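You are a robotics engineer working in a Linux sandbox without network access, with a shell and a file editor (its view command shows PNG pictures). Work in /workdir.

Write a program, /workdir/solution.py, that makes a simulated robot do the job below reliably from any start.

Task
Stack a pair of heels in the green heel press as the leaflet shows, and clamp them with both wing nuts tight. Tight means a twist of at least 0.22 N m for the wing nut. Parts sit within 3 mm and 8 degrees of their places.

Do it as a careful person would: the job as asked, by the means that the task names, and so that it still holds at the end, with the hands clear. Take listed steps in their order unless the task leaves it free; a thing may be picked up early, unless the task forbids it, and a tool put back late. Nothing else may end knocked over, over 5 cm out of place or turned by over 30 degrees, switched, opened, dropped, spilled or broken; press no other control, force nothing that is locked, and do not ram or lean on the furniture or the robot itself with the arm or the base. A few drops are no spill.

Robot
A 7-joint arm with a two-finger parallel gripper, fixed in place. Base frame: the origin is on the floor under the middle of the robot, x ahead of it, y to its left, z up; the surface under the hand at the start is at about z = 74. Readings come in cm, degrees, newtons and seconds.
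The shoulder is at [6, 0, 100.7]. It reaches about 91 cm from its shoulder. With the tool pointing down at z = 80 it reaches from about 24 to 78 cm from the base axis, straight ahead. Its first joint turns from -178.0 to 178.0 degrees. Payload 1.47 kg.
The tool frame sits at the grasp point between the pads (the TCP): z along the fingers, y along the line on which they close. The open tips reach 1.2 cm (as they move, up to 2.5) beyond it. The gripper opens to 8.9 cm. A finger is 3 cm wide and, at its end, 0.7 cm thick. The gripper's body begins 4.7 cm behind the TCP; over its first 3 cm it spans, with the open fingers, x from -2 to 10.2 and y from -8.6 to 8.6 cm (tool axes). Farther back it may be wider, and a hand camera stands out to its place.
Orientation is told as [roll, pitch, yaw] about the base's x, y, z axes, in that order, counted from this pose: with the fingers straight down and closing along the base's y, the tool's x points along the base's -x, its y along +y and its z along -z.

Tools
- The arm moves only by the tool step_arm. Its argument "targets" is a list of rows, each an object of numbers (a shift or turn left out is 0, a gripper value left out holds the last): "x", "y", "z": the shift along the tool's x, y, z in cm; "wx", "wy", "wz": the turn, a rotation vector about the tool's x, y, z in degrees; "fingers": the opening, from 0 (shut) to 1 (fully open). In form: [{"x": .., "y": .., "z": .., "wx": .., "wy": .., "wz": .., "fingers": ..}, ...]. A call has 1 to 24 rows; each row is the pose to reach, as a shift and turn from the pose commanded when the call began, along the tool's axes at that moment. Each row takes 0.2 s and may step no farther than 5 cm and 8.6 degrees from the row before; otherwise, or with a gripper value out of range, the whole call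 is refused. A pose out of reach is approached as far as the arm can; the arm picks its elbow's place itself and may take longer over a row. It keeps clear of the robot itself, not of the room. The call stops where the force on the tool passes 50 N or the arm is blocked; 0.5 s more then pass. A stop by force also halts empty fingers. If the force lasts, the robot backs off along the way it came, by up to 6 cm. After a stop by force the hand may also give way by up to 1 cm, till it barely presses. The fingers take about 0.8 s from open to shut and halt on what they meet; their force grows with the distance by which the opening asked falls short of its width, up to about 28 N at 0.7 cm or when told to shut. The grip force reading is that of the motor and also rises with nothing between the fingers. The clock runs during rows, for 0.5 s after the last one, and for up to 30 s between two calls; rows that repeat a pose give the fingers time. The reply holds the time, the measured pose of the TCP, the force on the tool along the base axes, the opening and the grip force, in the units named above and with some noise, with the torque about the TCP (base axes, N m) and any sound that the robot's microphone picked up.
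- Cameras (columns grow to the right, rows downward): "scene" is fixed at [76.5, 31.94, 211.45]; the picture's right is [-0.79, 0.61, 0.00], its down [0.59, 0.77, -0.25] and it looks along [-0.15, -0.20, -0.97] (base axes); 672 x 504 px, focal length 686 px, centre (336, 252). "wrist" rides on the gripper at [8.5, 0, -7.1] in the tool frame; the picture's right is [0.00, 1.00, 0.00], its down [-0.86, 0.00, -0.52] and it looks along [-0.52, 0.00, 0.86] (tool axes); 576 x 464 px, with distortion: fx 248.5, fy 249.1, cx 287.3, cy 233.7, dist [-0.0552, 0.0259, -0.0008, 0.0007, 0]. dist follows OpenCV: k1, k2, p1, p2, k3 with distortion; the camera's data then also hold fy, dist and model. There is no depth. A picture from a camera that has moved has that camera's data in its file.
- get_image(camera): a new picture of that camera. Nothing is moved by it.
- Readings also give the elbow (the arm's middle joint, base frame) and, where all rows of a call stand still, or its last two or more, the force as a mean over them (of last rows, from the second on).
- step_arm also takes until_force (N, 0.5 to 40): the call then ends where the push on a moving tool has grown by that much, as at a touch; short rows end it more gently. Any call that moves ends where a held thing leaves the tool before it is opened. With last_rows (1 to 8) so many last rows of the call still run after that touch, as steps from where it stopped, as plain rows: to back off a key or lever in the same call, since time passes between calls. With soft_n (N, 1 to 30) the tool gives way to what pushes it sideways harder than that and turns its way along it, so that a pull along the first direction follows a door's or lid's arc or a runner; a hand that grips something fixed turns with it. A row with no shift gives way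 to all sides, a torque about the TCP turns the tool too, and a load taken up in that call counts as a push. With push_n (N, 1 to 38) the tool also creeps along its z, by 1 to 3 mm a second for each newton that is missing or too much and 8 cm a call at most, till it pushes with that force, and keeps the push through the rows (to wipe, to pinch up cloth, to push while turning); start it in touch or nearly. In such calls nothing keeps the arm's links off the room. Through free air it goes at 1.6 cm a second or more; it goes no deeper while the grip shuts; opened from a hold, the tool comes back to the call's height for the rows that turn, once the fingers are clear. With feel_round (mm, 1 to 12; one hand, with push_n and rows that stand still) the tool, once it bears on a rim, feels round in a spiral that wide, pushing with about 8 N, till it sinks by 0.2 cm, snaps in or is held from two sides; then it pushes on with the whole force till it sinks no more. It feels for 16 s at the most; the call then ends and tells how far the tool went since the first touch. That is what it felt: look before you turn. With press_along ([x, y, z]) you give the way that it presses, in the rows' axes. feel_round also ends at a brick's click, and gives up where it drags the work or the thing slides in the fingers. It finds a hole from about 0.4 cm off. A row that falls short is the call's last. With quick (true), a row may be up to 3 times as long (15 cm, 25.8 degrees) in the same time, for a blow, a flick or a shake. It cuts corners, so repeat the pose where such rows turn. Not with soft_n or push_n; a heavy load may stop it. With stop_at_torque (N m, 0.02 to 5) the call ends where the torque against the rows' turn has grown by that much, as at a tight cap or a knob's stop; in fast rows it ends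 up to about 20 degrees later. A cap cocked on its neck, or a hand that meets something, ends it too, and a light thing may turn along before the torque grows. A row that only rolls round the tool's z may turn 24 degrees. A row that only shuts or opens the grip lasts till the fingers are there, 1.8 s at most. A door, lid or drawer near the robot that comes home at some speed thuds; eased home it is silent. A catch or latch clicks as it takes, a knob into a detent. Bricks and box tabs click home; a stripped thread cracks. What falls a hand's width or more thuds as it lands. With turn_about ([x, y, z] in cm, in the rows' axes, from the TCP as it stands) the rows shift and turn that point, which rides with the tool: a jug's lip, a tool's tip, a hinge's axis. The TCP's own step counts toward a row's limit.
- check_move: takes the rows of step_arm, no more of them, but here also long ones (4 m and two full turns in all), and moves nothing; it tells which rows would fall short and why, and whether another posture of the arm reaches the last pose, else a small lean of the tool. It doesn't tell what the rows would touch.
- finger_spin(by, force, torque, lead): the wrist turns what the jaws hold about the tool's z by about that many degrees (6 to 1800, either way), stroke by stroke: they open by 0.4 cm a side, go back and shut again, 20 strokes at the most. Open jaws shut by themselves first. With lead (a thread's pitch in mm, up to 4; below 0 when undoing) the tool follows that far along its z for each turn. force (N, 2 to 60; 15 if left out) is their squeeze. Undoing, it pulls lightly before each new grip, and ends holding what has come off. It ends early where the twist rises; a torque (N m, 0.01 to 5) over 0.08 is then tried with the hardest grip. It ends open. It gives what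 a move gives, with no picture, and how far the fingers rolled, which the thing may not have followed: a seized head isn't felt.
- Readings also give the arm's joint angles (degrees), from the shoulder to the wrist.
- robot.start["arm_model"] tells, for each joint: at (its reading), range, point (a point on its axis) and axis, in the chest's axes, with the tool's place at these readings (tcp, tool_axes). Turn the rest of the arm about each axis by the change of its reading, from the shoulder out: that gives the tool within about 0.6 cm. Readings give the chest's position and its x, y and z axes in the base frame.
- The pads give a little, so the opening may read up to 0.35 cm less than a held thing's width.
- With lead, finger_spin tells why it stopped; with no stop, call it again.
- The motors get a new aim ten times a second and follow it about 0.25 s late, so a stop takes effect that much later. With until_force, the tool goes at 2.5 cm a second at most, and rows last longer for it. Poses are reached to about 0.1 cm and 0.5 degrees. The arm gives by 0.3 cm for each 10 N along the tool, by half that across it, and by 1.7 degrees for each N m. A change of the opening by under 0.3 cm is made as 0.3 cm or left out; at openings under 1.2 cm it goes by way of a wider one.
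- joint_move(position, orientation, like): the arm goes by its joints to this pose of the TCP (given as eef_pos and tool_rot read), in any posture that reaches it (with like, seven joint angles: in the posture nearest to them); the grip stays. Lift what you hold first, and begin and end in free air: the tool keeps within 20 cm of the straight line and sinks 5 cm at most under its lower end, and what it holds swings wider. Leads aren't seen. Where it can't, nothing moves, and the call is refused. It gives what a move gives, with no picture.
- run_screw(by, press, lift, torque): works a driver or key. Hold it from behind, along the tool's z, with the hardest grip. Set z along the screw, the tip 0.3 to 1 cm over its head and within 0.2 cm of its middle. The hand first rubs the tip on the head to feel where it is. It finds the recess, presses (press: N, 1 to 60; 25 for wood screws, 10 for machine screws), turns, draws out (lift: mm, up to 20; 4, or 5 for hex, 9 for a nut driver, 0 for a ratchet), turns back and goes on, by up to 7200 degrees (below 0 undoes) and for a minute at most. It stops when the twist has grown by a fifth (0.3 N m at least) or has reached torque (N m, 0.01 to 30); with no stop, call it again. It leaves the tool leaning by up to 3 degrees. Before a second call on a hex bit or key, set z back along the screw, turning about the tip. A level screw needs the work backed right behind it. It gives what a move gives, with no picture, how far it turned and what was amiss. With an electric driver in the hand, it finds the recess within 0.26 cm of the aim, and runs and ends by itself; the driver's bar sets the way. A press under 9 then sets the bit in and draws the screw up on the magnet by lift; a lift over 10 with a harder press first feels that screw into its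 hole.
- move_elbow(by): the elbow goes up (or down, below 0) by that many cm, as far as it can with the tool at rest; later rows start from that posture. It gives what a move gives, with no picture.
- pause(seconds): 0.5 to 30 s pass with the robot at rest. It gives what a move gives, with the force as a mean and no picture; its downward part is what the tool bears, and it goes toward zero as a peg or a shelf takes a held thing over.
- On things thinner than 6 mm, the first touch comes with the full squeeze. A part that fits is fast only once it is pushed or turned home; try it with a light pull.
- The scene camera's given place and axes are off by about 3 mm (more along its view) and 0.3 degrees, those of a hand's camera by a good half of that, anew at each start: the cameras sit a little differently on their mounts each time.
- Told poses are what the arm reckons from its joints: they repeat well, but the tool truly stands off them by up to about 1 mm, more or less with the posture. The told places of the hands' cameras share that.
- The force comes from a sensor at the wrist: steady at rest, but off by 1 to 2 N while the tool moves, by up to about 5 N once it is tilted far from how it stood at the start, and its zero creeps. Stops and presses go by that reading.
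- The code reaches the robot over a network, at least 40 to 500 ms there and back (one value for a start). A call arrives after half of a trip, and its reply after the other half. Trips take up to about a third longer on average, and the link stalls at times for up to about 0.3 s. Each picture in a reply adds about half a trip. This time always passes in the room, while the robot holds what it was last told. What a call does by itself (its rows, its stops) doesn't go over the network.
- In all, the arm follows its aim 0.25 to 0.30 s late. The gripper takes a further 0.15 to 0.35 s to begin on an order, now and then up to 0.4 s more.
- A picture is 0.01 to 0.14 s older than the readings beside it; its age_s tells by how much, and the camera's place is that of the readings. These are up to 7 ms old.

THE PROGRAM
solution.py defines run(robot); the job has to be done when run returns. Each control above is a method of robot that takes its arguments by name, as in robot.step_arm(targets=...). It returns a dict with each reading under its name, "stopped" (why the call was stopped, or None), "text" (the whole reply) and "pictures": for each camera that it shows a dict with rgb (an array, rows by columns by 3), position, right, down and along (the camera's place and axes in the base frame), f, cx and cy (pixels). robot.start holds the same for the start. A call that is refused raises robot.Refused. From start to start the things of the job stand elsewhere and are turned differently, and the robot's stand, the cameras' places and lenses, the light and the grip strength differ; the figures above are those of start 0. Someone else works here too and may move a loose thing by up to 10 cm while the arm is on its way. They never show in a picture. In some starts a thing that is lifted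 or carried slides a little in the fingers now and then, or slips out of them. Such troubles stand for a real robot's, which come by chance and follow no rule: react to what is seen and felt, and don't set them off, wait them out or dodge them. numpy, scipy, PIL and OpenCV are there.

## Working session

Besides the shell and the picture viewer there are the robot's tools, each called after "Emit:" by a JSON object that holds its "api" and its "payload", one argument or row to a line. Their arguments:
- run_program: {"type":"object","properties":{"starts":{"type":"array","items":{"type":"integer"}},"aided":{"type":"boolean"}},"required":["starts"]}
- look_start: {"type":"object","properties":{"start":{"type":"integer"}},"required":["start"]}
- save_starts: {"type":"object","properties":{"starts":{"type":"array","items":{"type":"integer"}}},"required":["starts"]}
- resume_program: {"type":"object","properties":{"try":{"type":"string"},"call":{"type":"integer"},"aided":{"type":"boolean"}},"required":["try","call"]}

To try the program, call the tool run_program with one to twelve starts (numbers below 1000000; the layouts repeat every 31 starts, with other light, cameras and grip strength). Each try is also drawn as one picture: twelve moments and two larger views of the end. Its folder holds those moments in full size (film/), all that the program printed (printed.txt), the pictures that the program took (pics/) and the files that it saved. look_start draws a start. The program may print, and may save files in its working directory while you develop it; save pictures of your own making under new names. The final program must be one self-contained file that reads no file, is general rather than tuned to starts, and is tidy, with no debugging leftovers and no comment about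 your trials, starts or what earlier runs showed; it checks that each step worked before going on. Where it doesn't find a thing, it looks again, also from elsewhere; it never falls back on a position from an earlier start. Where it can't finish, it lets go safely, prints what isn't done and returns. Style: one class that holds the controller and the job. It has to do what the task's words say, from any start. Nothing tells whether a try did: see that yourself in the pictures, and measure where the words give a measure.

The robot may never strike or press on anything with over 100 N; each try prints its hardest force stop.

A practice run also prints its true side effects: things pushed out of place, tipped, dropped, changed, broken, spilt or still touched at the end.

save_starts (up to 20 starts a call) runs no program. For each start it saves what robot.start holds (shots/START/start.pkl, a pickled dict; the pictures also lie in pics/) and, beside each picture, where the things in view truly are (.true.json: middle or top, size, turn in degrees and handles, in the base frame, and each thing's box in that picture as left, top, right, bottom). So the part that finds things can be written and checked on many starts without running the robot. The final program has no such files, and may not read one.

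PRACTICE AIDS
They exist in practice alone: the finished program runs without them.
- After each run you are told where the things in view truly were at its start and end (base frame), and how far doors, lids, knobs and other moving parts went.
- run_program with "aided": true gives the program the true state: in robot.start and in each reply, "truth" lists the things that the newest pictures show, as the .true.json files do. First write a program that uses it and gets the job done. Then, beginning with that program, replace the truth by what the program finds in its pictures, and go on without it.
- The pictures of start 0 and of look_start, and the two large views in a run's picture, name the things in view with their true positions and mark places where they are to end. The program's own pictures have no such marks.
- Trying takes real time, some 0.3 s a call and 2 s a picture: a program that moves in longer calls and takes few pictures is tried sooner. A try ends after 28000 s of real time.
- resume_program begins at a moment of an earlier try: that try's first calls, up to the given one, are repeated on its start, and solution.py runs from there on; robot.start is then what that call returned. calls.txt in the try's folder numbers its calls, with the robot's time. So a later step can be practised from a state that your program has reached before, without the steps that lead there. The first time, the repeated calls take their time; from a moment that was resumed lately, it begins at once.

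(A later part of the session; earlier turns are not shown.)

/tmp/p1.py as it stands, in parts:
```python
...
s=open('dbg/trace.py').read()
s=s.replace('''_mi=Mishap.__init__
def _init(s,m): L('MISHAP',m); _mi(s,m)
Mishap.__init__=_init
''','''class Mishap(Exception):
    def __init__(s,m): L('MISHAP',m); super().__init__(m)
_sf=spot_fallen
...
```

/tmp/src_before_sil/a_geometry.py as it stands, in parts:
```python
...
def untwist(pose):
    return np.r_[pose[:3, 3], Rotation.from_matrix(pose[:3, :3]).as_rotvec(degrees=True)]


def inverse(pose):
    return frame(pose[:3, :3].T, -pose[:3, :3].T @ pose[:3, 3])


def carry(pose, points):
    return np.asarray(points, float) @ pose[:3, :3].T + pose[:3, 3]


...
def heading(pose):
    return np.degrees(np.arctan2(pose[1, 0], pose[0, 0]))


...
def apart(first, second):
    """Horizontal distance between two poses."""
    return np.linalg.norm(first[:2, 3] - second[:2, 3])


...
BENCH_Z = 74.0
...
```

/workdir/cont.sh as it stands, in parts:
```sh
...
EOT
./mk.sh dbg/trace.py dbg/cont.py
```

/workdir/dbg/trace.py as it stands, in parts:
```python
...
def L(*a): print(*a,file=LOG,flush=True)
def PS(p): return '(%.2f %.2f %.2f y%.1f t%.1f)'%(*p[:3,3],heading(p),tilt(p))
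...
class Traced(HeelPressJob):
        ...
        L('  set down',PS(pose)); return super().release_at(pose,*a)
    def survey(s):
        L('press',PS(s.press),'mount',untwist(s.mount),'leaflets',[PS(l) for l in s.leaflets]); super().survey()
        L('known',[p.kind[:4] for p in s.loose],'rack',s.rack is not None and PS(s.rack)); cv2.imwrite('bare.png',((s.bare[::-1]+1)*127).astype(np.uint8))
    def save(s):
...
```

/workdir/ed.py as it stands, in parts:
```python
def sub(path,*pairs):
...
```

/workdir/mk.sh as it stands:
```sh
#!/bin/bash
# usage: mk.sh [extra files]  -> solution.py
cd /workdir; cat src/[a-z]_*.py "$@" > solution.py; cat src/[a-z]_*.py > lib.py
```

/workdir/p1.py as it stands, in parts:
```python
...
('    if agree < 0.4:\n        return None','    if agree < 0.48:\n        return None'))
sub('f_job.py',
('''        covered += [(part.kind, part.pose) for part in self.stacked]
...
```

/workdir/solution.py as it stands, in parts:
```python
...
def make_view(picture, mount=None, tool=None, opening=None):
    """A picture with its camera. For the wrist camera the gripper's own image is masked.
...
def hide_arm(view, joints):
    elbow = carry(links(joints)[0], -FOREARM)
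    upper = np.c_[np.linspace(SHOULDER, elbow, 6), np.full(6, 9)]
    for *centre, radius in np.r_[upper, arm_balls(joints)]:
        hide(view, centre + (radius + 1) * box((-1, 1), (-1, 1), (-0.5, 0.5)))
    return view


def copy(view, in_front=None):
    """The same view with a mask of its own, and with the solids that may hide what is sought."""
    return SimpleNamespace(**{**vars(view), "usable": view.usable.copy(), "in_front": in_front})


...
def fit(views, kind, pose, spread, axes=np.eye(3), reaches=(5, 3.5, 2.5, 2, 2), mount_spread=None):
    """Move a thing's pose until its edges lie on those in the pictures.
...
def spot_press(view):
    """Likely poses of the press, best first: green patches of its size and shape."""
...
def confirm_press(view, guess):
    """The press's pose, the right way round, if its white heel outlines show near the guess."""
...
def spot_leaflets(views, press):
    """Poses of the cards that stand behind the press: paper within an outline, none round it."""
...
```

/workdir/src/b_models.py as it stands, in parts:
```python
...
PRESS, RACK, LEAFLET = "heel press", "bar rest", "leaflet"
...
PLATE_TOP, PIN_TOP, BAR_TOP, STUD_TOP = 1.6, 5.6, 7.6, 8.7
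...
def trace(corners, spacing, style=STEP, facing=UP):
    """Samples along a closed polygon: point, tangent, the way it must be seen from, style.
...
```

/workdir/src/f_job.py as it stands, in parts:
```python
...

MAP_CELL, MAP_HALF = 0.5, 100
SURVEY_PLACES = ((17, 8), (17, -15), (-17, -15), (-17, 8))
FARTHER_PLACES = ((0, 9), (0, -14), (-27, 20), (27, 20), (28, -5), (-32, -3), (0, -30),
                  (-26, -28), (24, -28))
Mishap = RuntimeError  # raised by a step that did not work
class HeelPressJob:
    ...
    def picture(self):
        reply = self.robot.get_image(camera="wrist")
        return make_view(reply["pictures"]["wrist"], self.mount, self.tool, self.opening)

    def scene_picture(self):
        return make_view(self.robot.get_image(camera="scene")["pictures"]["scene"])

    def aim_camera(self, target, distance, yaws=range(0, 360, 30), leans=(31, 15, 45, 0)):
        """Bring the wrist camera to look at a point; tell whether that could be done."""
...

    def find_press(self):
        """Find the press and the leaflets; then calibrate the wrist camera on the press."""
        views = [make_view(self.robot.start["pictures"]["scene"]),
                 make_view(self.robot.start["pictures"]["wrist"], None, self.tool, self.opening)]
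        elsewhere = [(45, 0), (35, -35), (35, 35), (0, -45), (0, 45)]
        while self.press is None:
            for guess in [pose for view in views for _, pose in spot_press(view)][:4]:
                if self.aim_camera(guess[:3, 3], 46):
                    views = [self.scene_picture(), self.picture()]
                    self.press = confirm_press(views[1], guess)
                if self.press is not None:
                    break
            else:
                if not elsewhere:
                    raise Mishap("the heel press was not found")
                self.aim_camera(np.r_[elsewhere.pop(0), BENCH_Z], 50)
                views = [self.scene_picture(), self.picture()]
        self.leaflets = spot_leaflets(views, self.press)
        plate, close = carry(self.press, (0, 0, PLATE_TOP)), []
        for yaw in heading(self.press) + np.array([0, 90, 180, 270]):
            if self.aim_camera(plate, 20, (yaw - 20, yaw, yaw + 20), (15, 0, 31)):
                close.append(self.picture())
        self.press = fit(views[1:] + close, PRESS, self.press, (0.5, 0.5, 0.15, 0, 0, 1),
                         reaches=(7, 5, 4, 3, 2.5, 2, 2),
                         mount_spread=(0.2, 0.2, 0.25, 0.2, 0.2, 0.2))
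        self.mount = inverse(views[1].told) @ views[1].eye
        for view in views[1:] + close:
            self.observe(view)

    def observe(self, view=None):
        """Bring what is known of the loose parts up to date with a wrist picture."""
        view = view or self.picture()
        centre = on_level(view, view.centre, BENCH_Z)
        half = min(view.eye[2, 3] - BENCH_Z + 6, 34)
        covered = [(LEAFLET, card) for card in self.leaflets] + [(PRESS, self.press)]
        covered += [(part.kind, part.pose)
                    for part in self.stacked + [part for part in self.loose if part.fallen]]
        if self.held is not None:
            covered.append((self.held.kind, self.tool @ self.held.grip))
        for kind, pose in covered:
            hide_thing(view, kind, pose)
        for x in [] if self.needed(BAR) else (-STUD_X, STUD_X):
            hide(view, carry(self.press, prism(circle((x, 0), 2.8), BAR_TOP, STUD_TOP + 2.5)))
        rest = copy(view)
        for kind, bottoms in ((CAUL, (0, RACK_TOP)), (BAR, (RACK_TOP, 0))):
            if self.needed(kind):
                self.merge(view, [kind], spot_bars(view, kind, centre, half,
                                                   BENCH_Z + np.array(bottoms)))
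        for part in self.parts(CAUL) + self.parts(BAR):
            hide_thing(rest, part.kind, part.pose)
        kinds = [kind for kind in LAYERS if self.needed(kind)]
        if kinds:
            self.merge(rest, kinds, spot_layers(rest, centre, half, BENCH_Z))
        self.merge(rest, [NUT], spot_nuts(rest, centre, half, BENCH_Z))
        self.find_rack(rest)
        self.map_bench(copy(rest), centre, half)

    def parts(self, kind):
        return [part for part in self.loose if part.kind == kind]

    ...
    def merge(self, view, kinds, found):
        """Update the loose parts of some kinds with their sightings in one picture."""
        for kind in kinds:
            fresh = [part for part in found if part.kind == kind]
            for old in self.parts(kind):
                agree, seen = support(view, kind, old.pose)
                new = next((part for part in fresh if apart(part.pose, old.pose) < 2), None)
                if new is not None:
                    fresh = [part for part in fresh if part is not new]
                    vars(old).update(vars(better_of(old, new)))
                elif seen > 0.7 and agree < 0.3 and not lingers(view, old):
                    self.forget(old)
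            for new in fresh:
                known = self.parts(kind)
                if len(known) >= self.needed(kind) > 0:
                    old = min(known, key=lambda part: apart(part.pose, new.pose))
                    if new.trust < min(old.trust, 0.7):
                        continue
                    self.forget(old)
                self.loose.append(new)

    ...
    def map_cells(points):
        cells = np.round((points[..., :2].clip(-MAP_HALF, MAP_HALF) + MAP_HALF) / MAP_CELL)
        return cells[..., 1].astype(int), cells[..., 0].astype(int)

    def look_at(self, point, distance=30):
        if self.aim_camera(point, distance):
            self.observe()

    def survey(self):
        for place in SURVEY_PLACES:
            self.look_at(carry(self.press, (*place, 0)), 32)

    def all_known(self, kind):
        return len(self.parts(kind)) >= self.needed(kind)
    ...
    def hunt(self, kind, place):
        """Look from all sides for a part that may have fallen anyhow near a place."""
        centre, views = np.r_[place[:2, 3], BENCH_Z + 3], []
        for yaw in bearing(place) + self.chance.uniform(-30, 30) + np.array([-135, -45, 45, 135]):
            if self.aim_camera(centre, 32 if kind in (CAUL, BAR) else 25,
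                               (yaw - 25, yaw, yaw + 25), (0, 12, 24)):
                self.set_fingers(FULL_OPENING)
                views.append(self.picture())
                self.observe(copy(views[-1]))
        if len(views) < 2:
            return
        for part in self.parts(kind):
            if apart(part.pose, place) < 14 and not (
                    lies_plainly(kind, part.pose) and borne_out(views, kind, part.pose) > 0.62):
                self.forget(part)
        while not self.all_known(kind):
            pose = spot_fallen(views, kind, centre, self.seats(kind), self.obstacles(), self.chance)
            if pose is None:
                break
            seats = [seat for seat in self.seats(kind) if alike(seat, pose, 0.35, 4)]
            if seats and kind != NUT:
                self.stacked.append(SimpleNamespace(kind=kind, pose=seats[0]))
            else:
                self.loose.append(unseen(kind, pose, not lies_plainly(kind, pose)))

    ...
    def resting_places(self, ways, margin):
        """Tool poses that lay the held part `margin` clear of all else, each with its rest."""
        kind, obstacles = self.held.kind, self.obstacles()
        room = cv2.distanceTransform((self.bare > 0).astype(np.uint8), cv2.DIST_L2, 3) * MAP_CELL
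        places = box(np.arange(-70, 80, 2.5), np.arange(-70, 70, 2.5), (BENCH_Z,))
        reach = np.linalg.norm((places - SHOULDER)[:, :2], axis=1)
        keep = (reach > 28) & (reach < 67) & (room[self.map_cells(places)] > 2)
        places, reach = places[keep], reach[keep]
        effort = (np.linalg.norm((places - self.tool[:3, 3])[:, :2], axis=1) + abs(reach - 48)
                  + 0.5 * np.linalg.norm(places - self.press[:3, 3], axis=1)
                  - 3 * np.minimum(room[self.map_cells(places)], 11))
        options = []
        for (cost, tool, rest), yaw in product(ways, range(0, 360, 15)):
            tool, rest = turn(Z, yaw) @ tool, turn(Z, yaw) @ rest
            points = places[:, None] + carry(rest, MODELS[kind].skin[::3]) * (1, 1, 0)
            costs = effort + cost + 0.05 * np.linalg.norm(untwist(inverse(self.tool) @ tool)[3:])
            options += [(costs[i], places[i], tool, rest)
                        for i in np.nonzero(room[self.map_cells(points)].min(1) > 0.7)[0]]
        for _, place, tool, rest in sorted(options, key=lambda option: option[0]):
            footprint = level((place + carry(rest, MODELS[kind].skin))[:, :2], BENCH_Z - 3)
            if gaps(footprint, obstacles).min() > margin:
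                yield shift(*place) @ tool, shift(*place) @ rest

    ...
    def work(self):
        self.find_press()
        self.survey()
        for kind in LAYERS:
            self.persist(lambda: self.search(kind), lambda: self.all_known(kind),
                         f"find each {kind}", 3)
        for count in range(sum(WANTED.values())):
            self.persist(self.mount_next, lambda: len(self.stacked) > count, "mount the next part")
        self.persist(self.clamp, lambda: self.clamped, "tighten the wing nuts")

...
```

```bash
cd /workdir && cat src/c_vision.py; cat uv.py; cat ed.py
```

```text
# ----------------------------------------------------------------------------- vision

TO_TONES = np.array([[1 / 3, 1, 0], [1 / 3, -1, 1], [1 / 3, 0, -1]], np.float32)


def make_view(picture, mount=None, tool=None, opening=None):
    """A picture with its camera. For the wrist camera the gripper's own image is masked.

    `tones` holds the logarithms of brightness, of red over green and of green over blue,
    each counted from that of the bench.
    """
    rgb = np.asarray(picture["rgb"], np.float32)
    axes = np.c_[picture["right"], picture["down"], picture["along"]]
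    told = frame(Rotation.from_matrix(axes).as_matrix(), picture["position"])
    view = SimpleNamespace(
        rgb=rgb, tones=np.log(rgb + 8) @ TO_TONES, told=told, in_front=None,
        eye=told if mount is None else told @ mount,
        focal=np.array([picture["f"], picture.get("fy") or picture["f"]]),
        centre=np.array([picture["cx"], picture["cy"]]),
        lens=np.zeros(5) if picture.get("dist") is None else np.array(picture["dist"]),
        usable=np.zeros(rgb.shape[:2], np.uint8))
    view.usable[2:-2, 2:-2] = 1
    if tool is not None:
        view.usable[int(project(view, carry(tool, [2.0, 0, -4.7]))[1]) - 22:] = 0
        for piece in finger_pieces(opening):
            hide(view, carry(tool, piece))
    view.tones -= bench_tones(view)
    return view


def bench_tones(view):
    """The usual tones of the wooden bench in a picture."""
    tones = cv2.blur(view.tones, (5, 5))[::4, ::4][view.usable[::4, ::4] > 0]
    usual = np.array([np.median(tones[:, 0]), 0.15, 0.27])
    for spread, share in ((0.13, 75), (0.09, 75), (0.06, 50), (0.05, 50)):
        wooden = (abs(tones - usual) < (0.45 if share == 50 else 2, spread, spread)).all(1)
        if wooden.sum() > 50:
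            usual = np.r_[np.percentile(tones[wooden, 0], share), np.median(tones[wooden, 1:], 0)]
    return usual.astype(np.float32)


def project(view, points):
    local = (points - view.eye[:3, 3]) @ view.eye[:3, :3]
    depth = np.maximum(local[..., 2], 0.5)
    x, y = np.clip(local[..., 0] / depth, -3, 3), np.clip(local[..., 1] / depth, -3, 3)
    k1, k2, p1, p2, k3 = view.lens
    r2 = x * x + y * y
    gain = 1 + r2 * (k1 + r2 * (k2 + r2 * k3))
    bent = np.stack([x * gain + 2 * p1 * x * y + p2 * (r2 + 2 * x * x),
                     y * gain + p1 * (r2 + 2 * y * y) + 2 * p2 * x * y], -1)
    return bent * view.focal + view.centre


def hide(view, points):
    """Mark the image of a convex body as not to be used."""
    few = points[::len(points) // 13 + 1]
    points = np.r_[points, np.linspace(few[None], few[:, None], 9).reshape(-1, 3)]
    local = carry(inverse(view.eye), points)
    points = points[np.linalg.norm(local[:, :2], axis=1) < 2.8 * local[:, 2]]
    if len(points) > 2:
        hull = cv2.convexHull(project(view, points).round().astype(np.int32))
        cv2.fillConvexPoly(view.usable, hull, 0)
        cv2.polylines(view.usable, [hull], True, 0, 5)


def hide_thing(view, kind, pose, margin=0.0):
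    for piece in MODELS[kind].pieces:
        points = carry(pose, piece)
        hide(view, points + margin * unit((points - points.mean(0)) * (1, 1, 0)))


def hide_arm(view, joints):
    elbow = carry(links(joints)[0], -FOREARM)
    upper = np.c_[np.linspace(SHOULDER, elbow, 6), np.full(6, 9)]
    for *centre, radius in np.r_[upper, arm_balls(joints)]:
        hide(view, centre + (radius + 1) * box((-1, 1), (-1, 1), (-0.5, 0.5)))
    return view


def copy(view, in_front=None):
    """The same view with a mask of its own, and with the solids that may hide what is sought."""
    return SimpleNamespace(**{**vars(view), "usable": view.usable.copy(), "in_front": in_front})


def sample(image, pixels, how=cv2.INTER_LINEAR):
    """Image values at an array of pixel positions; zero outside the image."""
    pixels = np.asarray(pixels, np.float32)
    rows = pixels.reshape(-1, pixels.shape[-2], 2)
    return cv2.remap(image, rows, None, how).reshape(pixels.shape[:-1] + image.shape[2:])


def in_sight(view, points):
    seen = sample(view.usable, project(view, points), cv2.INTER_NEAREST) > 0
    if view.in_front is not None:
        rays = points + np.multiply.outer((0.6, 1.3, 2.2, 3.4), unit(view.eye[:3, 3] - points))
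        seen &= (gaps(rays.reshape(-1, 3), view.in_front) > 0).reshape(4, -1).all(0)
    return seen


def plan_view(view, centre, half, cell):
    """The picture as seen from straight above, on the level plane through `centre`."""
    count = int(round(half / cell))
    steps = np.arange(-count, count + 1) * cell
    points = np.asarray(centre) + np.stack(np.broadcast_arrays(steps, steps[:, None], 0.0), -1)
    pixels = project(view, points)
    per_cell = cell * view.focal[0] / (view.eye[2, 3] - centre[2])
    tones = cv2.GaussianBlur(view.tones, (0, 0), max(0.4 * per_cell, 0.4))
    return sample(tones, pixels), sample(view.usable, pixels, cv2.INTER_NEAREST) > 0, points


def silhouette(pieces, eye):
    """Samples along the outline of a group of convex pieces, as seen from `eye`."""
    ahead = unit(-eye)
    side = unit(np.cross(ahead, UP + (0.13, 0.07, 0)))
    axes = np.c_[side, np.cross(side, ahead), ahead]

    def flatten(points):
        local = (points - eye) @ axes
        return local[:, :2] / local[:, 2:] * np.linalg.norm(eye)

    hulls = [ConvexHull(flatten(piece)) for piece in pieces]
    rims = []
    for piece, hull in zip(pieces, hulls):
        rim = trace(piece[hull.vertices], 0.15, facing=-ahead)
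        for other in hulls:
            if other is not hull:
                depth = flatten(rim[:, :3]) @ other.equations[:, :2].T + other.equations[:, 2]
                rim = rim[depth.max(1) > 0.06]
        rims.append(rim)
    return np.concatenate(rims)


def visible_edges(view, kind, pose):
    """The edge samples of a thing that face the camera, in the thing's own frame."""
    model = MODELS[kind]
    eye = carry(inverse(pose), view.eye[:3, 3])
    facing = (unit(eye - model.edges[:, :3]) * model.edges[:, 6:9]).sum(1)
    if kind == NUT:
        return np.r_[silhouette(model.pieces, eye), model.edges[facing > 0.4]]
    if view.in_front is not None:
        holes = model.edges[(facing > 0.3) & (model.edges[:, 9] == HOLE)]
        return np.r_[silhouette(model.pieces, eye)[::2], holes]
    return model.edges[facing > 0.1]


def find_edges(view, points, tangents, styles, reach):
    """Search across each predicted edge: its pixel normal, the offset found and the contrast."""
    pixels = project(view, points)
    along = unit(project(view, points + 0.02 * tangents) - pixels)
    normals = np.c_[-along[:, 1], along[:, 0]]
    steps = np.arange(-np.ceil(reach) - 2, np.ceil(reach) + 2.1, 0.5)
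    lines = pixels[:, None] + steps[:, None] * normals[:, None]
    colours = sum(sample(view.rgb, lines + k * along[:, None]) for k in (-0.8, 0, 0.8)) / 3
    scale = colours.mean((1, 2))[:, None] + 25
    rise = colours[:, 5:-3] - colours[:, 3:-5]
    grey = colours.mean(2)
    contrast = np.sqrt(rise.mean(2) ** 2 + 6 * rise.var(2))
    contrast = np.where(styles[:, None] == HOLE, rise.mean(2), contrast)
    ridge = grey[:, 4:-4] - (grey[:, :-8] + grey[:, 8:]) / 2
    contrast = np.where(styles[:, None] == LINE, ridge, contrast) / scale
    steps = steps[4:-4]
    before, here, after = contrast[:, :-2], contrast[:, 1:-1], contrast[:, 2:]
    peaks = np.where((here >= before) & (here > after), np.maximum(here, 0), 0)
    best = (np.sqrt(peaks) * np.exp(-(steps[1:-1] / reach) ** 2)).argmax(1)
    pick = np.arange(len(best)), best
    bulge = np.minimum(before[pick] + after[pick] - 2 * here[pick], -1e-9)
    offsets = steps[1:-1][best] + np.clip(0.25 * (before[pick] - after[pick]) / bulge, -0.3, 0.3)
    return normals, offsets, peaks[pick]


def measure_edges(view, kind, pose, reach):
    """Edge points in sight, their offsets, contrasts, pixels per cm of shift and styles."""
    edges = visible_edges(view, kind, pose)
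    edges = edges[in_sight(view, carry(pose, edges[:, :3]))] if len(edges) else edges
    if len(edges) < 8:
        return None
    points = carry(pose, edges[:, :3])
    normals, offsets, contrast = find_edges(view, points, edges[:, 3:6] @ pose[:3, :3].T,
                                            edges[:, 9], reach)
    moved = project(view, points[:, None] + 0.01 * np.eye(3)) - project(view, points)[:, None]
    return points, offsets, contrast, np.einsum("nij,nj->ni", moved, normals) * 100, edges[:, 9]


def fit(views, kind, pose, spread, axes=np.eye(3), reaches=(5, 3.5, 2.5, 2, 2), mount_spread=None):
    """Move a thing's pose until its edges lie on those in the pictures.

    `spread` tells how far each shift and turn, along `axes`, may be off beforehand.
    With `mount_spread` the camera's place on the wrist is fitted too and set in the views.
    """
    spreads = np.r_[spread, np.zeros(6) if mount_spread is None else mount_spread] + 1e-5
    values = np.zeros(12)
    pivot = frame(axes, pose[:3, 3])
    if mount_spread is not None:
        values[6:] = untwist(inverse(views[0].told) @ views[0].eye)
    current = pose
    for reach in reaches:
        rows, offsets, weights = [], [], []
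        for view in views:
            measured = measure_edges(view, kind, current, reach)
            if measured is None:
                continue
            points, offset, contrast, slope, _ = measured
            about_thing = np.radians(np.cross(points - current[:3, 3], slope))
            about_eye = np.radians(np.cross(points - view.eye[:3, 3], slope))
            rows.append(np.c_[slope @ axes, about_thing @ axes,
                              -slope @ view.eye[:3, :3], -about_eye @ view.eye[:3, :3]])
            offsets.append(offset)
            weights.append(contrast ** 2 / (contrast ** 2 + 0.06 ** 2))
        if not rows:
            break
        rows, offsets, weights = map(np.concatenate, (rows, offsets, weights))
        step = np.zeros(12)
        for tolerance in (reach, reach / 2, reach / 4, reach / 5):
            trust = weights / (1 + ((offsets - rows @ step) / tolerance) ** 2) ** 2
            step = np.linalg.solve((rows.T * trust) @ rows + np.diag(spreads ** -2),
                                   (rows.T * trust) @ offsets - values / spreads ** 2)
        values += step
        current = pivot @ twist(values[:6]) @ inverse(pivot) @ pose
        if mount_spread is not None:
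            for view in views:
                view.eye = view.told @ twist(values[6:])
    return current


def support(view, kind, pose, style=None):
    """The share of a thing's edges in sight that the picture bears out, and the share in sight."""
    measured = measure_edges(view, kind, pose, 2.5)
    if measured is None:
        return 0.0, 0.0
    _, offsets, contrast, _, styles = measured
    agree = np.clip(contrast / 0.05 - 0.3, 0, 1) * np.exp(-offsets ** 2)
    all_styles = visible_edges(view, kind, pose)[:, 9]
    if style is not None:
        agree, all_styles = agree[styles == style], all_styles[all_styles == style]
    return agree.sum() / max(len(agree), 1), len(agree) / max(len(all_styles), 1)


def edge_field(tones, seen):
    """For twelve directions, how clearly an edge runs that way at each cell of a plan view."""
    tones = tones * np.array([1, 1.6, 1.6], np.float32)
    dx, dy = (cv2.Sobel(tones, cv2.CV_32F, *order, scale=0.125) for order in ((1, 0), (0, 1)))
    xx, yy, xy = (dx * dx).sum(2), (dy * dy).sum(2), (dx * dy).sum(2)
    gain = cv2.erode(seen.astype(np.uint8), np.ones((3, 3))) / (xx + yy + np.float32(0.05 ** 2))
    return [((yy - xx) * np.float32(np.cos(angle)) - xy * np.float32(2 * np.sin(angle))) * gain
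            for angle in np.radians(np.arange(0, 360, 30))]


def sweep(field, cell, outlines, margin):
    """Slide outlines (points and tangents) over an edge field: best score and outline per cell."""
    size = field[0].shape[0] - 2 * margin
    best, which = np.full((size, size), -1, np.float32), np.zeros((size, size), int)
    for index, (points, tangents) in enumerate(outlines):
        cells = np.clip(np.round(points[:, :2] / cell).astype(int), -margin, margin) + margin
        ways = np.round(np.degrees(np.arctan2(tangents[:, 1], tangents[:, 0])) / 15).astype(int)
        total = np.zeros((size, size), np.float32)
        for (column, row), way in zip(cells.tolist(), (ways % 12).tolist()):
            total += field[way][row:row + size, column:column + size]
        total /= len(cells)
        which[total > best] = index
        best = np.maximum(best, total)
    return best, which


def summits(score, least, spacing, count):
    """Rows and columns of the highest local maxima of a score map."""
    top = cv2.dilate(score, np.ones((2 * spacing + 1,) * 2))
    rows, columns = np.nonzero((score >= top) & (score > least))
    return [(rows[i], columns[i]) for i in np.argsort(-score[rows, columns])[:count]]


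from dv import *
def uview(d,n,opening=8.89):
    f=f'runs/{d}/pics/{n:03d}_wrist'
    P=json.load(open(f+'.json')); P['rgb']=cv2.imread(f+'.png')[:,:,::-1]
    axes=Rotation.from_matrix(np.c_[P['right'],P['down'],P['along']]).as_matrix()
    cam=frame(np.c_[[0,1,0],[-0.855,0,-0.518],[-0.518,0,0.855]],CAMERA_AT)
    tool=frame(axes,P['position'])@inverse(cam)
    v=make_view(P,None,tool,opening); v.tool=tool; return v
def upics(d): return sorted(int(os.path.basename(f)[:-10]) for f in glob.glob(f'runs/{d}/pics/*_wrist.png'))
def sview(d,n):
    f=f'runs/{d}/pics/{n:03d}_scene'
    P=json.load(open(f+'.json')); P['rgb']=cv2.imread(f+'.png')[:,:,::-1]; return make_view(P)
def first_views(d):
    s=max(int(os.path.basename(f)[:3]) for f in glob.glob(f'runs/{d}/pics/*_scene.png'))
    V=[sview(d,s),uview(d,s+1)]
    for _,g in spot_press(V[1])+spot_press(V[0]):
        P=confirm_press(V[1],g)
        if P is not None: return V,P
def sub(path,*pairs):
    path='/workdir/src/'+path if '/' not in path else path
    s=open(path).read()
    for a,b in pairs:
        if isinstance(a,tuple):
            i=s.index(a[0]); j=s.index(a[1],i) if a[1] else len(s); s=s[:i]+b+s[j:]
        else:
            assert s.count(a)==1,(path,a,s.count(a)); s=s.replace(a,b)
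    open(path,'w').write(s)
```

```bash
cd /workdir && cp -r src src_bak058 && cat > /tmp/e.py <<'EOF'
from ed import sub
sub('f_job.py',
('''MAP_CELL, MAP_HALF = 0.5, 100
''','''MAP_CELL, MAP_HALF = 0.5, 100
WORK_RADIUS = 50  # what lies farther from the press belongs to other work
'''),
(('    def find_press(self):','    def observe(self'),
'''    def find_press(self):
        """Find the press; give two scene pictures without the arm and a wrist picture of it."""
        views = [make_view(self.robot.start["pictures"]["scene"]),
                 make_view(self.robot.start["pictures"]["wrist"], None, self.tool, self.opening)]
        first_scene = hide_arm(copy(views[0]), self.joints)
        elsewhere = [(45, 0), (35, -35), (35, 35), (0, -45), (0, 45)]
        while True:
            for guess in [pose for view in views for _, pose in spot_press(view)][:4]:
                if self.aim_camera(guess[:3, 3], 46):
                    views = [self.scene_picture(), self.picture()]
                    self.press = confirm_press(views[1], guess)
                if self.press is not None:
                    return [first_scene, hide_arm(views[0], self.joints)], views[1]
            if not elsewhere:
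                raise Mishap("the heel press was not found")
            self.aim_camera(np.r_[elsewhere.pop(0), BENCH_Z], 50)
            views = [self.scene_picture(), self.picture()]

    def survey(self, scenes, overview):
        """Calibrate the wrist camera on the press; find the leaflets and the loose parts."""
        plate, views = carry(self.press, (0, 0, PLATE_TOP)), [overview]
        self.leaflets = spot_leaflets(scenes + views, self.press)
        for yaw in heading(self.press) + np.array([0, 90, 180, 270]):
            if self.aim_camera(plate, 20, (yaw - 20, yaw, yaw + 20), (15, 0, 31)):
                views.append(self.picture())
        self.press = fit(views, PRESS, self.press, (0.5, 0.5, 0.15, 0, 0, 1),
                         reaches=(7, 5, 4, 3, 2.5, 2, 2),
                         mount_spread=(0.2, 0.2, 0.25, 0.2, 0.2, 0.2))
        self.mount = inverse(overview.told) @ overview.eye
        for place in SURVEY_PLACES:
            if self.aim_camera(carry(self.press, (*place, 0)), 32):
                views.append(self.picture())
        self.leaflets = spot_leaflets(scenes + views, self.press)
        for view in views:
            self.observe(view)

'''),
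('''        """Update the loose parts of some kinds with their sightings in one picture."""
''','''        """Update the loose parts of some kinds with their sightings in one picture."""
        found = [part for part in found if apart(part.pose, self.press) < WORK_RADIUS]
'''),
('''    def survey(self):
        for place in SURVEY_PLACES:
            self.look_at(carry(self.press, (*place, 0)), 32)

''',''),
('''            if pose is None:
                break
            seats''','''            if pose is None or apart(pose, self.press) > WORK_RADIUS:
                break
            seats'''),
('''        keep = (reach > 28) & (reach < 67) & (room[self.map_cells(places)] > 2)
''','''        keep = ((reach > 28) & (reach < 67) & (room[self.map_cells(places)] > 2)
                & (np.linalg.norm(places - self.press[:3, 3], axis=1) < WORK_RADIUS - 5))
'''),
('''        self.find_press()
        self.survey()
''','''        self.survey(*self.find_press())
'''))
sub('dbg/trace.py',
('''    def survey(s):
        L('press',PS(s.press),'mount',untwist(s.mount),'leaflets',[PS(l) for l in s.leaflets]); super().survey()
''','''    def survey(s,*a):
        super().survey(*a); L('press',PS(s.press),'mount',untwist(s.mount),'leaflets',[PS(l) for l in s.leaflets])
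'''))
EOF
PYTHONPATH=. python3 /tmp/e.py && grep -n "def look_at" -A4 src/f_job.py && grep -n "look_at(" src/f_job.py && ./mk.sh && python3 t31.py; awk 'length>100' solution.py; cat src/a_geometry.py | sed -n 1,60p; cat src/b_models.py
```

```text
335:    def look_at(self, point, distance=30):
336-        if self.aim_camera(point, distance):
337-            self.observe()
338-
339-    def all_known(self, kind):
335:    def look_at(self, point, distance=30):
349:                self.look_at(carry(self.press, (*place, 0)), 26)
625:        self.look_at(place, 26)
unused fn __init__
"""Stack a pair of heels in the green heel press and clamp them with both wing nuts.

Lengths are in cm and angles in degrees. A pose is a 4 x 4 matrix in the base frame.
The press frame lies on the bench midway between the studs: x runs from stud to stud
and y points to the round backs of the heels.
"""
from contextlib import suppress
from itertools import islice, product
from types import SimpleNamespace

import cv2
import numpy as np
from scipy.spatial import ConvexHull
from scipy.spatial.transform import Rotation

# ------------------------------------------------------------------------------ poses

X, Y, Z = 0, 1, 2
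UP = np.array([0.0, 0.0, 1.0])


def rotations(axis, radians):
    """Rotation matrices about one coordinate axis, for any array of angles."""
    i, j = (axis + 1) % 3, (axis + 2) % 3
    matrix = np.zeros(np.shape(radians) + (3, 3))
    matrix[..., axis, axis] = 1
    matrix[..., i, i] = matrix[..., j, j] = np.cos(radians)
    matrix[..., j, i] = np.sin(radians)
    matrix[..., i, j] = -matrix[..., j, i]
    return matrix


def frame(axes, origin=(0, 0, 0)):
    pose = np.eye(4)
    pose[:3, :3], pose[:3, 3] = axes, origin
    return pose


def shift(x=0.0, y=0.0, z=0.0):
    return frame(np.eye(3), (x, y, z))


def turn(axis, degrees):
    return frame(rotations(axis, np.radians(degrees)))


def twist(values):
    """The pose given by a shift and a rotation vector."""
    return frame(Rotation.from_rotvec(values[3:], degrees=True).as_matrix(), values[:3])


def untwist(pose):
    return np.r_[pose[:3, 3], Rotation.from_matrix(pose[:3, :3]).as_rotvec(degrees=True)]


def inverse(pose):
    return frame(pose[:3, :3].T, -pose[:3, :3].T @ pose[:3, 3])


def carry(pose, points):
# ------------------------------------------------------------------------------ parts

LAYERS = ("dark lift", "pale lift", "oxblood lift", "tan lift", "rubber top piece")
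CAUL, BAR, NUT = "wooden caul", "pressure bar", "wing nut"
AS_HELD = {"rubber top piece": "squeezed top piece"}
PRESS, RACK, LEAFLET = "heel press", "bar rest", "leaflet"
WANTED = {**dict.fromkeys(LAYERS, 2), CAUL: 1, BAR: 1, NUT: 2}

LAYER_THICKNESS = 0.8
BREAST_Y = -2.3
PLATE_TOP, PIN_TOP, BAR_TOP, STUD_TOP = 1.6, 5.6, 7.6, 8.7
HEEL_X, HEEL_Y, STUD_X = 4.0, -0.12, 10.5
RACK_TOP, RACK_AHEAD = 1.2, 3.3
HUB_RADIUS, HUB_HEIGHT, WING_SPAN, THREAD_PITCH = 0.8, 1.25, 4.4, 0.125
WING = np.array([[0.75, 0.25], [1.2, 0.35], [2.2, 1.25], [2.15, 2.05], [1.92, 2.3],
                 [1.5, 2.3], [1.2, 2.12], [0.7, 1.35]])

STEP, HOLE, LINE = 0, 1, 2


def trace(corners, spacing, style=STEP, facing=UP):
    """Samples along a closed polygon: point, tangent, the way it must be seen from, style.

    With facing None a sample is seen from outside the polygon, which runs anticlockwise.
    """
    sides = np.roll(corners, -1, 0) - corners
    ends = np.cumsum(np.linalg.norm(sides, axis=1))
    count = max(int(ends[-1] / spacing), 8)
    along = (np.arange(count) + 0.5) * ends[-1] / count
    side = np.searchsorted(ends, along)
    tangents = unit(sides)[side]
    points = corners[side] + sides[side] - tangents * (ends[side] - along)[:, None]
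    faces = np.cross(tangents, UP) if facing is None else np.tile(facing, (count, 1))
    return np.c_[points, tangents, faces, np.full(count, style)]


def slab(outline, thickness, holes, hole_radius, spacing, colour):
    """A flat part with holes. Its frame lies in its underside, midway between the holes."""
    top = trace(level(outline, thickness), spacing)
    rims = [trace(level(circle(at, hole_radius, 48), height), 0.13, HOLE, facing)
            for at, (height, facing) in product(holes, ((thickness, UP), (0, -UP)))]
    edges = np.concatenate([top, trace(level(outline, 0), 2 * spacing, facing=None)] + rims)
    return SimpleNamespace(outline=outline, thickness=thickness, top=top, edges=edges,
                           colour=np.array(colour), pieces=[prism(outline, 0, thickness)],
                           skin=prism(top[::2, :2], 0, thickness))


def heel_outline(width, length, breast=BREAST_Y):
    radius = width / 2
    return np.r_[[[-0.945 * radius, breast], [0.945 * radius, breast]],
                 arc((0, breast + length - radius), radius, 0, 180, 19)]


def heel_layer(width, length, colour, squeeze=1.0):
    model = slab(heel_outline(width, length) * (1, squeeze), LAYER_THICKNESS,
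                 [(0, -1.1 * squeeze), (0, 1.1 * squeeze)], 0.22, 0.3, colour)
    model.width, model.length = width, length
    return model


def clamp_bar(width, thickness, colour):
    model = slab(rectangle(12, width / 2), thickness, [(-STUD_X, 0), (STUD_X, 0)],
                 0.46, 0.5, colour)
    model.width = width
    return model


def wing_nut():
    """Its frame lies in the foot of the hub: z along the bore, x along the wings."""
    wing = prism(WING, -0.17, 0.17)[:, [0, 2, 1]]
    hub, bore = circle((0, 0), HUB_RADIUS, 24), circle((0, 0), 0.4, 48)
    rims = [trace(level(bore, HUB_HEIGHT), 0.15, HOLE), trace(level(bore, 0), 0.15, HOLE, -UP),
            trace(level(hub, 0), 0.25, facing=-UP)]
    blade = trace(level(WING, 0), 0.3)[:, [0, 2, 1]]
    return SimpleNamespace(pieces=[prism(hub, 0, HUB_HEIGHT), wing, wing * (-1, 1, 1)],
                           edges=np.concatenate(rims),
                           skin=np.r_[prism(hub[::2], 0, HUB_HEIGHT), blade, blade * (-1, 1, 1)])


def heel_press():
    plate = np.concatenate([arc((x, y), 1.2, first, first + 90, 4) for x, y, first in (
        (11.7, 3.8, 0), (-11.7, 3.8, 90), (-11.7, -3.35, 180), (11.7, -3.35, 270))])
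    lines = [trace(level(heel_outline(6.12, 6.12, -2.58) + (x, 0), PLATE_TOP + 0.04), 0.3, LINE)
             for x in (-HEEL_X, HEEL_X)]
    screws = [trace(level(circle(at, 0.38, 48), PLATE_TOP + 0.06), 0.2)
              for at in product((-11.51, 11.51), (-3.32, 3.7))]
    studs = [prism(circle((x, 0), 0.42, 8), 0, STUD_TOP) for x in (-STUD_X, STUD_X)]
    pins = [box((x - 0.2, x + 0.2), (-1.45, 1.2), (0, PIN_TOP)) for x in (-HEEL_X, HEEL_X)]
    return SimpleNamespace(edges=np.concatenate(lines + screws),
                           pieces=[prism(plate, 0, PLATE_TOP)] + studs + pins)


def bar_rest():
    rails = [rectangle(0.6, 4.8) + (x, 0) for x in (-7, 7)]
    return SimpleNamespace(
        edges=np.concatenate([trace(level(rail, RACK_TOP), 0.4) for rail in rails]),
        pieces=[prism(rail, 0, RACK_TOP) for rail in rails] + [prism(rectangle(7, 0.9), 0, 0.4)])


def leaflet():
    """A card on a stand. Its frame lies under the middle of the lower edge; it leans along y."""
    face = np.array([[-21, 0, 0.7], [21, 0, 0.7], [21, 15.0, 26.7], [-21, 15.0, 26.7]])
    return SimpleNamespace(edges=trace(face, 1.5, facing=np.array([0, -0.866, 0.5])),
                           pieces=[np.r_[face, box((-21, 21), (0, 19.3), (0,))]])


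MODELS = {
    "dark lift": heel_layer(5.8, 5.8, (-0.54, 0.14, -0.11)),
    "pale lift": heel_layer(5.4, 5.5, (0.37, -0.03, -0.04)),
    "oxblood lift": heel_layer(5.0, 5.2, (-0.44, 0.56, -0.21)),
    "tan lift": heel_layer(4.6, 4.9, (-0.06, 0.27, 0.30)),
    "rubber top piece": heel_layer(4.3, 4.7, (-0.9, -0.18, -0.29)),
    "squeezed top piece": heel_layer(4.3, 4.7, (-0.9, -0.18, -0.29), 0.96),
    CAUL: clamp_bar(3.6, 1.2, (0.4, 0.06, 0.05)),
    BAR: clamp_bar(2.0, 0.8, (0.4, -0.14, -0.24)),
    NUT: wing_nut(),
    PRESS: heel_press(),
    RACK: bar_rest(),
    LEAFLET: leaflet(),
}
```

```bash
cd /workdir && cat > /tmp/e.py <<'EOF'
from ed import sub
sub('f_job.py',
('''    def look_at(self, point, distance=30):
        if self.aim_camera(point, distance):
''','''    def look_at(self, point):
        if self.aim_camera(point, 26):
'''),
('self.look_at(carry(self.press, (*place, 0)), 26)','self.look_at(carry(self.press, (*place, 0)))'),
('self.look_at(place, 26)','self.look_at(place)'))
EOF
PYTHONPATH=. python3 /tmp/e.py && ./mk.sh && python3 t31.py; d=runs/054_start241; ls $d | head; cat $d/printed.txt | head -30; wc -l $d/calls.txt; head -5 $d/calls.txt; grep -n -i "stop\|force" $d/calls.txt | grep -v until_force | head -20
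```

```text
unused fn __init__
calls.txt
film
film.png
pics
printed.txt
solution.py
Trying again: the oxblood lift slipped out of the fingers.
Trying again: the oxblood lift slipped out of the fingers.
Trying again: the fingers missed the tan lift.
Trying again: the wing nut slipped out of the fingers.
Trying again: the wing nut slipped out of the fingers.
764 runs/054_start241/calls.txt
1 2.4 s joint_move
2 2.5 s get_image
3 2.7 s get_image
4 4.8 s joint_move
5 4.9 s get_image
```

```bash
cd /workdir && d=runs/054_start241; python3 - <<'EOF'
L=[l.split() for l in open('/workdir/runs/054_start241/calls.txt')]
s='';pic=0;prev=0
for i,l in enumerate(L[:420]):
    t=float(l[1]); k={'joint_move':'J','get_image':'P','step_arm':'s'}.get(l[3],l[3])
    if k=='P': pic+=1; s+=' [P%d #%s] '%(pic,l[0])
    else: s+='%s%.0f,'%(k,t-prev)
    prev=t
print(s)
EOF
ls $d/pics | head -8; cat t46.py
```

```text
J2, [P1 #2]  [P2 #3] J2, [P3 #5] J3, [P4 #7] J3, [P5 #9] J6, [P6 #11] J11, [P7 #13] J5, [P8 #15] J5, [P9 #17] J4, [P10 #19] J9, [P11 #21] s2,s1,s2,s3,s1,s2,s1, [P12 #29] J2,J5,J1,s1, [P13 #34] s1,s3,s3,s3,s1,s2, [P14 #41] J4,s1, [P15 #44] J2, [P16 #46] s2,s1,s2,s3,s1,s2,s2, [P17 #54] J3,J1,s1, [P18 #58] s1,s4,s3,s3,s2,s2, [P19 #65] J4, [P20 #67] s4,s1,s2,s3,s1,s2,s1, [P21 #75] J1,J2,J2,s1, [P22 #80] s1, [P23 #82] s1,s3,s2,s3,s1,s2, [P24 #89] J6,J1, [P25 #92] s3,s1,s3,s3,s1,s2,s2, [P26 #100] J2,J6,s1, [P27 #104] s1, [P28 #106] s1,s4,s2,s3,s1,s2, [P29 #113] J4, [P30 #115] s2,s1,s3,s3,s1,s2,s2, [P31 #123] J5,J1,s1, [P32 #127] s1,s4,s2,s3,s2,s2, [P33 #134] J5, [P34 #136] s2,s1,s3,s2,s1,s2,s2,s2,s2, [P35 #146] J3,s1, [P36 #149] J3,s1, [P37 #152] J4,s1, [P38 #155] J4,s1, [P39 #158] J3, [P40 #160] s2,s1,s3,s2,s1,s2,s1, [P41 #168] J2,s2,s2, [P42 #172] J7,s2, [P43 #175] J3,s1, [P44 #178]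 J4,s1, [P45 #181] J4,s1, [P46 #184] J3, [P47 #186] s2,s1,s2,s2,s1,s2,s2, [P48 #194] J5,J1,s1, [P49 #198] s1,s4,s2,s3,s2,s2, [P50 #205] J3,J2, [P51 #208] s3,s1,s3,s3,s1,s2,s1, [P52 #216] J2,J2,J2,s1, [P53 #221] s1,s3,s1,s3,s1,s2, [P54 #228] J3, [P55 #230] s2,s1,s2,s2,s1,s2,s2,s2, [P56 #239] J5,s1, [P57 #242] J4,s1, [P58 #245] J5,s1, [P59 #248] J4,s1, [P60 #251] J5, [P61 #253] s2,s1,s2,s2,s1,s2,s2, [P62 #261] J2,J2,J1,s1, [P63 #266] s1,s4,s1,s3,s1,s2, [P64 #273] J3,J1, [P65 #276] s2,s1,s3,s2,s1,s2,s2, [P66 #284] J1,J2,J1,s1, [P67 #289] s1,s3,s18,s2,s1,s2, [P68 #296] J4, [P69 #298] s3,s1,s2,s2,s1,s2,s2, [P70 #306] J2,J1,s1, [P71 #310] s1,s4,s2,s1,s2, [P72 #316] J8, [P73 #318] s3,s1,s2,s2,s1,s2,s2, [P74 #326] J3,J1,s1, [P75 #330] s1,s4,s2,s3,s1,s2, [P76 #337] J2, [P77 #339] s3,s1,s3,s1,s2,s2, [P78 #346] J2,J1,s1, [P79 #350] s1, [P80 #352] s1,s4,s1,s3,s1,s2, [P81 #359] J2,J2, [P82 #362] J4, [P83 #364] s2,s1,s2,s3,s1,s2,s2, [P84 #372] J2,J4,s2,s3,s1,s2, [P85 #379] J3, [P86 #381] J4, [P87 #383] s2,s1,s3,s2,s1,s1,s1,s2,s2, [P88 #393] J2,s2, [P89 #396] J3,s1, [P90 #399] J3,s1, [P91 #402] J4,s1, [P92 #405] J4, [P93 #407] J3, [P94 #409] s3,s1,s3,s3,s1,s2,s2, [P95 #417] J6,J2,s3,
000_scene.json
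000_scene.png
000_wrist.json
000_wrist.png
002_scene.json
002_scene.png
003_wrist.json
003_wrist.png
import sys,cv2,glob,numpy as np
d=sys.argv[1]; ns=sys.argv[2:]
ims=[]
for n in ns:
    f=glob.glob(f'runs/{d}/pics/{int(n):03d}_*.png')[0]
    im=cv2.imread(f); im=cv2.resize(im,(432,348)); im=np.clip(255*(im/255.)**.8,0,255).astype(np.uint8)
    cv2.putText(im,n,(5,20),0,.7,(0,255,255),2); ims.append(im)
while len(ims)%4: ims.append(np.zeros_like(ims[0]))
cv2.imwrite('v/a.png',np.vstack([np.hstack(ims[i:i+4]) for i in range(0,len(ims),4)]))
```

View /workdir/runs/054_start241/film.png

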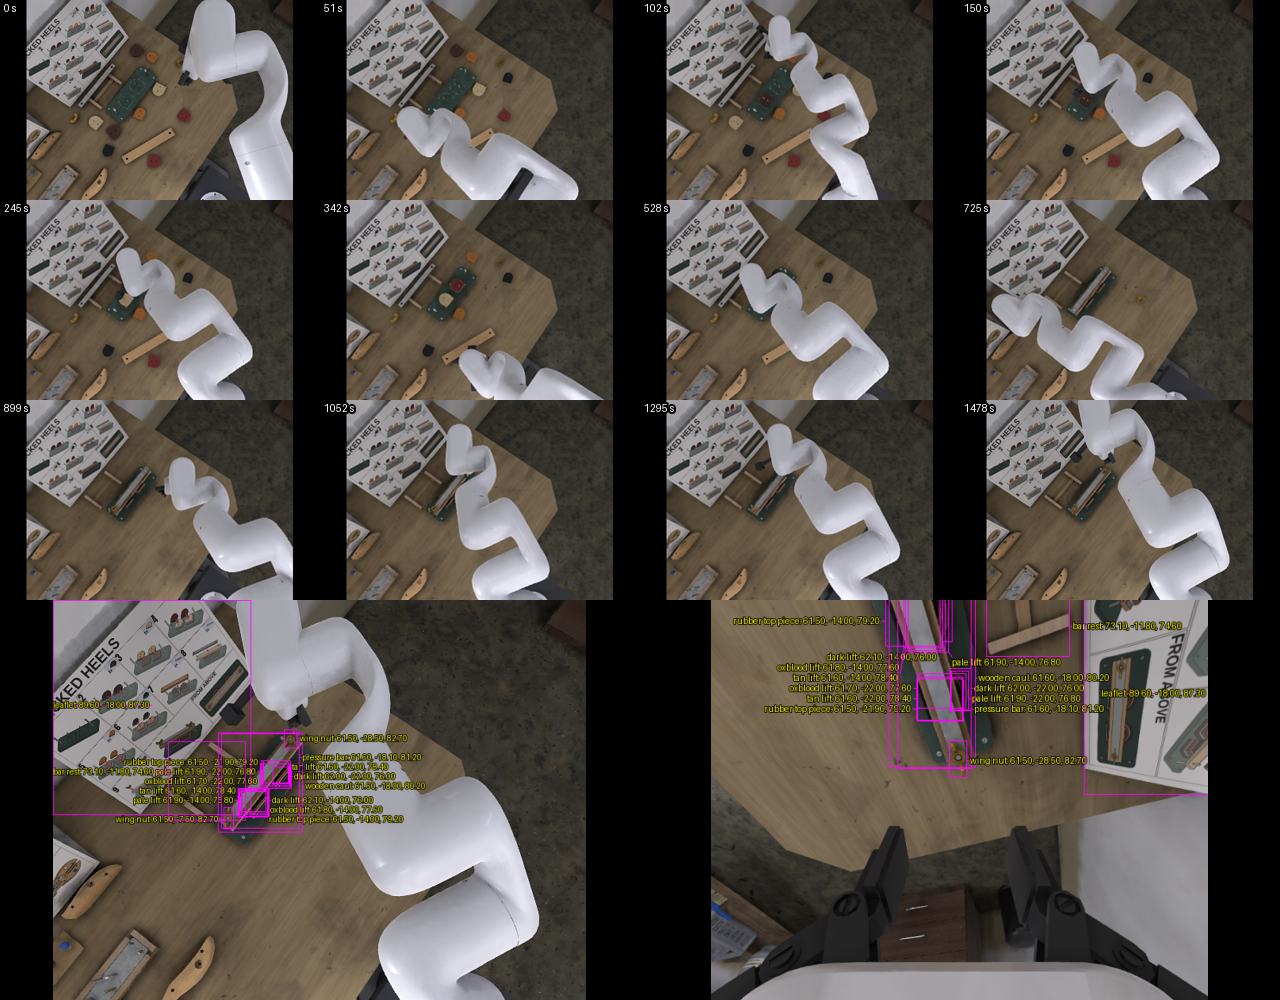

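```bash
cd /workdir && cp solution.py final_058.py && cat > solution.py <<'EOF'
def run(robot):
    print(robot.start["text"][:900])
    robot.get_image(camera="wrist")
    robot.get_image(camera="scene")
EOF
python3 t46.py 054_start241 230 239 242 245
```

```text
Traceback (most recent call last):
  File "/workdir/t46.py", line 5, in <module>
    f=glob.glob(f'runs/{d}/pics/{int(n):03d}_*.png')[0]
      ~~~~~~~~~~~~~~~~~~~~~~~~~~~~~~~~~~~~~~~~~~~~~~^^^
IndexError: list index out of range
```

Emit:
{"api": "resume_program", "payload": {
  "try": "054_start241",
  "call": 236
}}

```text
start 241: the program ran to its end; ended at 418 s after 2 calls; force stops 0; side effects: none; picture: runs/059_start241/film.png
truly, at the start (base frame, cm): dark lift middle [57.4, -0.5, 74.4], turned 163.0 degrees; dark lift middle [72.9, -35.5, 74.4], turned -4.0 degrees; pale lift middle [53.1, -26.5, 74.4], turned 8.0 degrees; pale lift middle [66.8, 1.5, 74.4], turned -91.0 degrees; oxblood lift middle [36.9, -23.7, 74.4], turned 87.0 degrees; oxblood lift middle [36.1, -0.5, 74.4], turned 121.0 degrees; tan lift middle [53.4, -13.1, 74.4], turned -167.0 degrees; tan lift middle [65.2, -37.3, 74.4], turned -91.0 degrees; rubber top piece middle [54.5, 7.8, 74.4], turned 13.0 degrees; rubber top piece middle [45.8, -39.2, 74.4], turned -160.0 degrees; wooden caul middle [41.9, -4.2, 74.6], turned 67.0 degrees; pressure bar middle [76.4, -11.8, 75.6], turned -90.0 degrees; wing nut middle [74.8, 5.5, 74.8], turned 101.0 degrees; wing nut middle [53.2, -42.9, 74.8], turned -81.0 degrees
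truly, at the end (base frame, cm): dark lift middle [62.1, -14.0, 76.0], turned -91.0 degrees; dark lift middle [62.1, -22.0, 76.0], turned -90.0 degrees; pale lift middle [61.9, -14.0, 76.8], turned -89.0 degrees; pale lift middle [61.9, -22.0, 76.8], turned -90.0 degrees; oxblood lift middle [61.7, -21.9, 77.6], turned -90.0 degrees; oxblood lift middle [61.7, -14.0, 77.6], turned -89.0 degrees; tan lift middle [52.7, -4.1, 74.4], turned -165.0 degrees; tan lift middle [61.6, -22.0, 78.4], turned -90.0 degrees; rubber top piece middle [54.5, 7.8, 74.4], turned 13.0 degrees; rubber top piece middle [45.8, -39.2, 74.4], turned -160.0 degrees; wooden caul middle [41.9, -4.2, 74.6], turned 67.0 degrees; pressure bar middle [76.4, -11.8, 75.6], turned -90.0 degrees; wing nut middle [74.8, 5.5, 74.8], turned 101.0 degrees; wing nut middle [53.2, -42.9, 74.8], turned -81.0 degrees; bar rest middle [73.1, -11.8, 74.6], turned -90.0 degrees; right toe half middle [49.2, 20.9, 76.2], turned -90.0 degrees
time: 417.4
eef_pos: [53.34, -12.99, 76.41]
tool_rot: [0.0, 0.4, -167.3]
wrist_force: [0.8, -2.3, 1.6]
mean force: [0.53, -1.62, 0.78]
wrist_torque: [0.14, 0.1, 0.01]
grip_width: 0.0
finger_force: 17.9
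joint angles: [-17.2, 23.0, 1.8, 124.1, -0.9, 32.6, -27.4]
elbow: [21.59, -4.71, 125.61]
joints allow a turn about the tool's z of: [240.0, -190.0]
chest position: [-0.0, -0.01, 100.71]
chest axes: [[1.0, 0.0, 0.0], [0.0, 1.0, 0.0], [0.0, 0.0, 1.0]]
```

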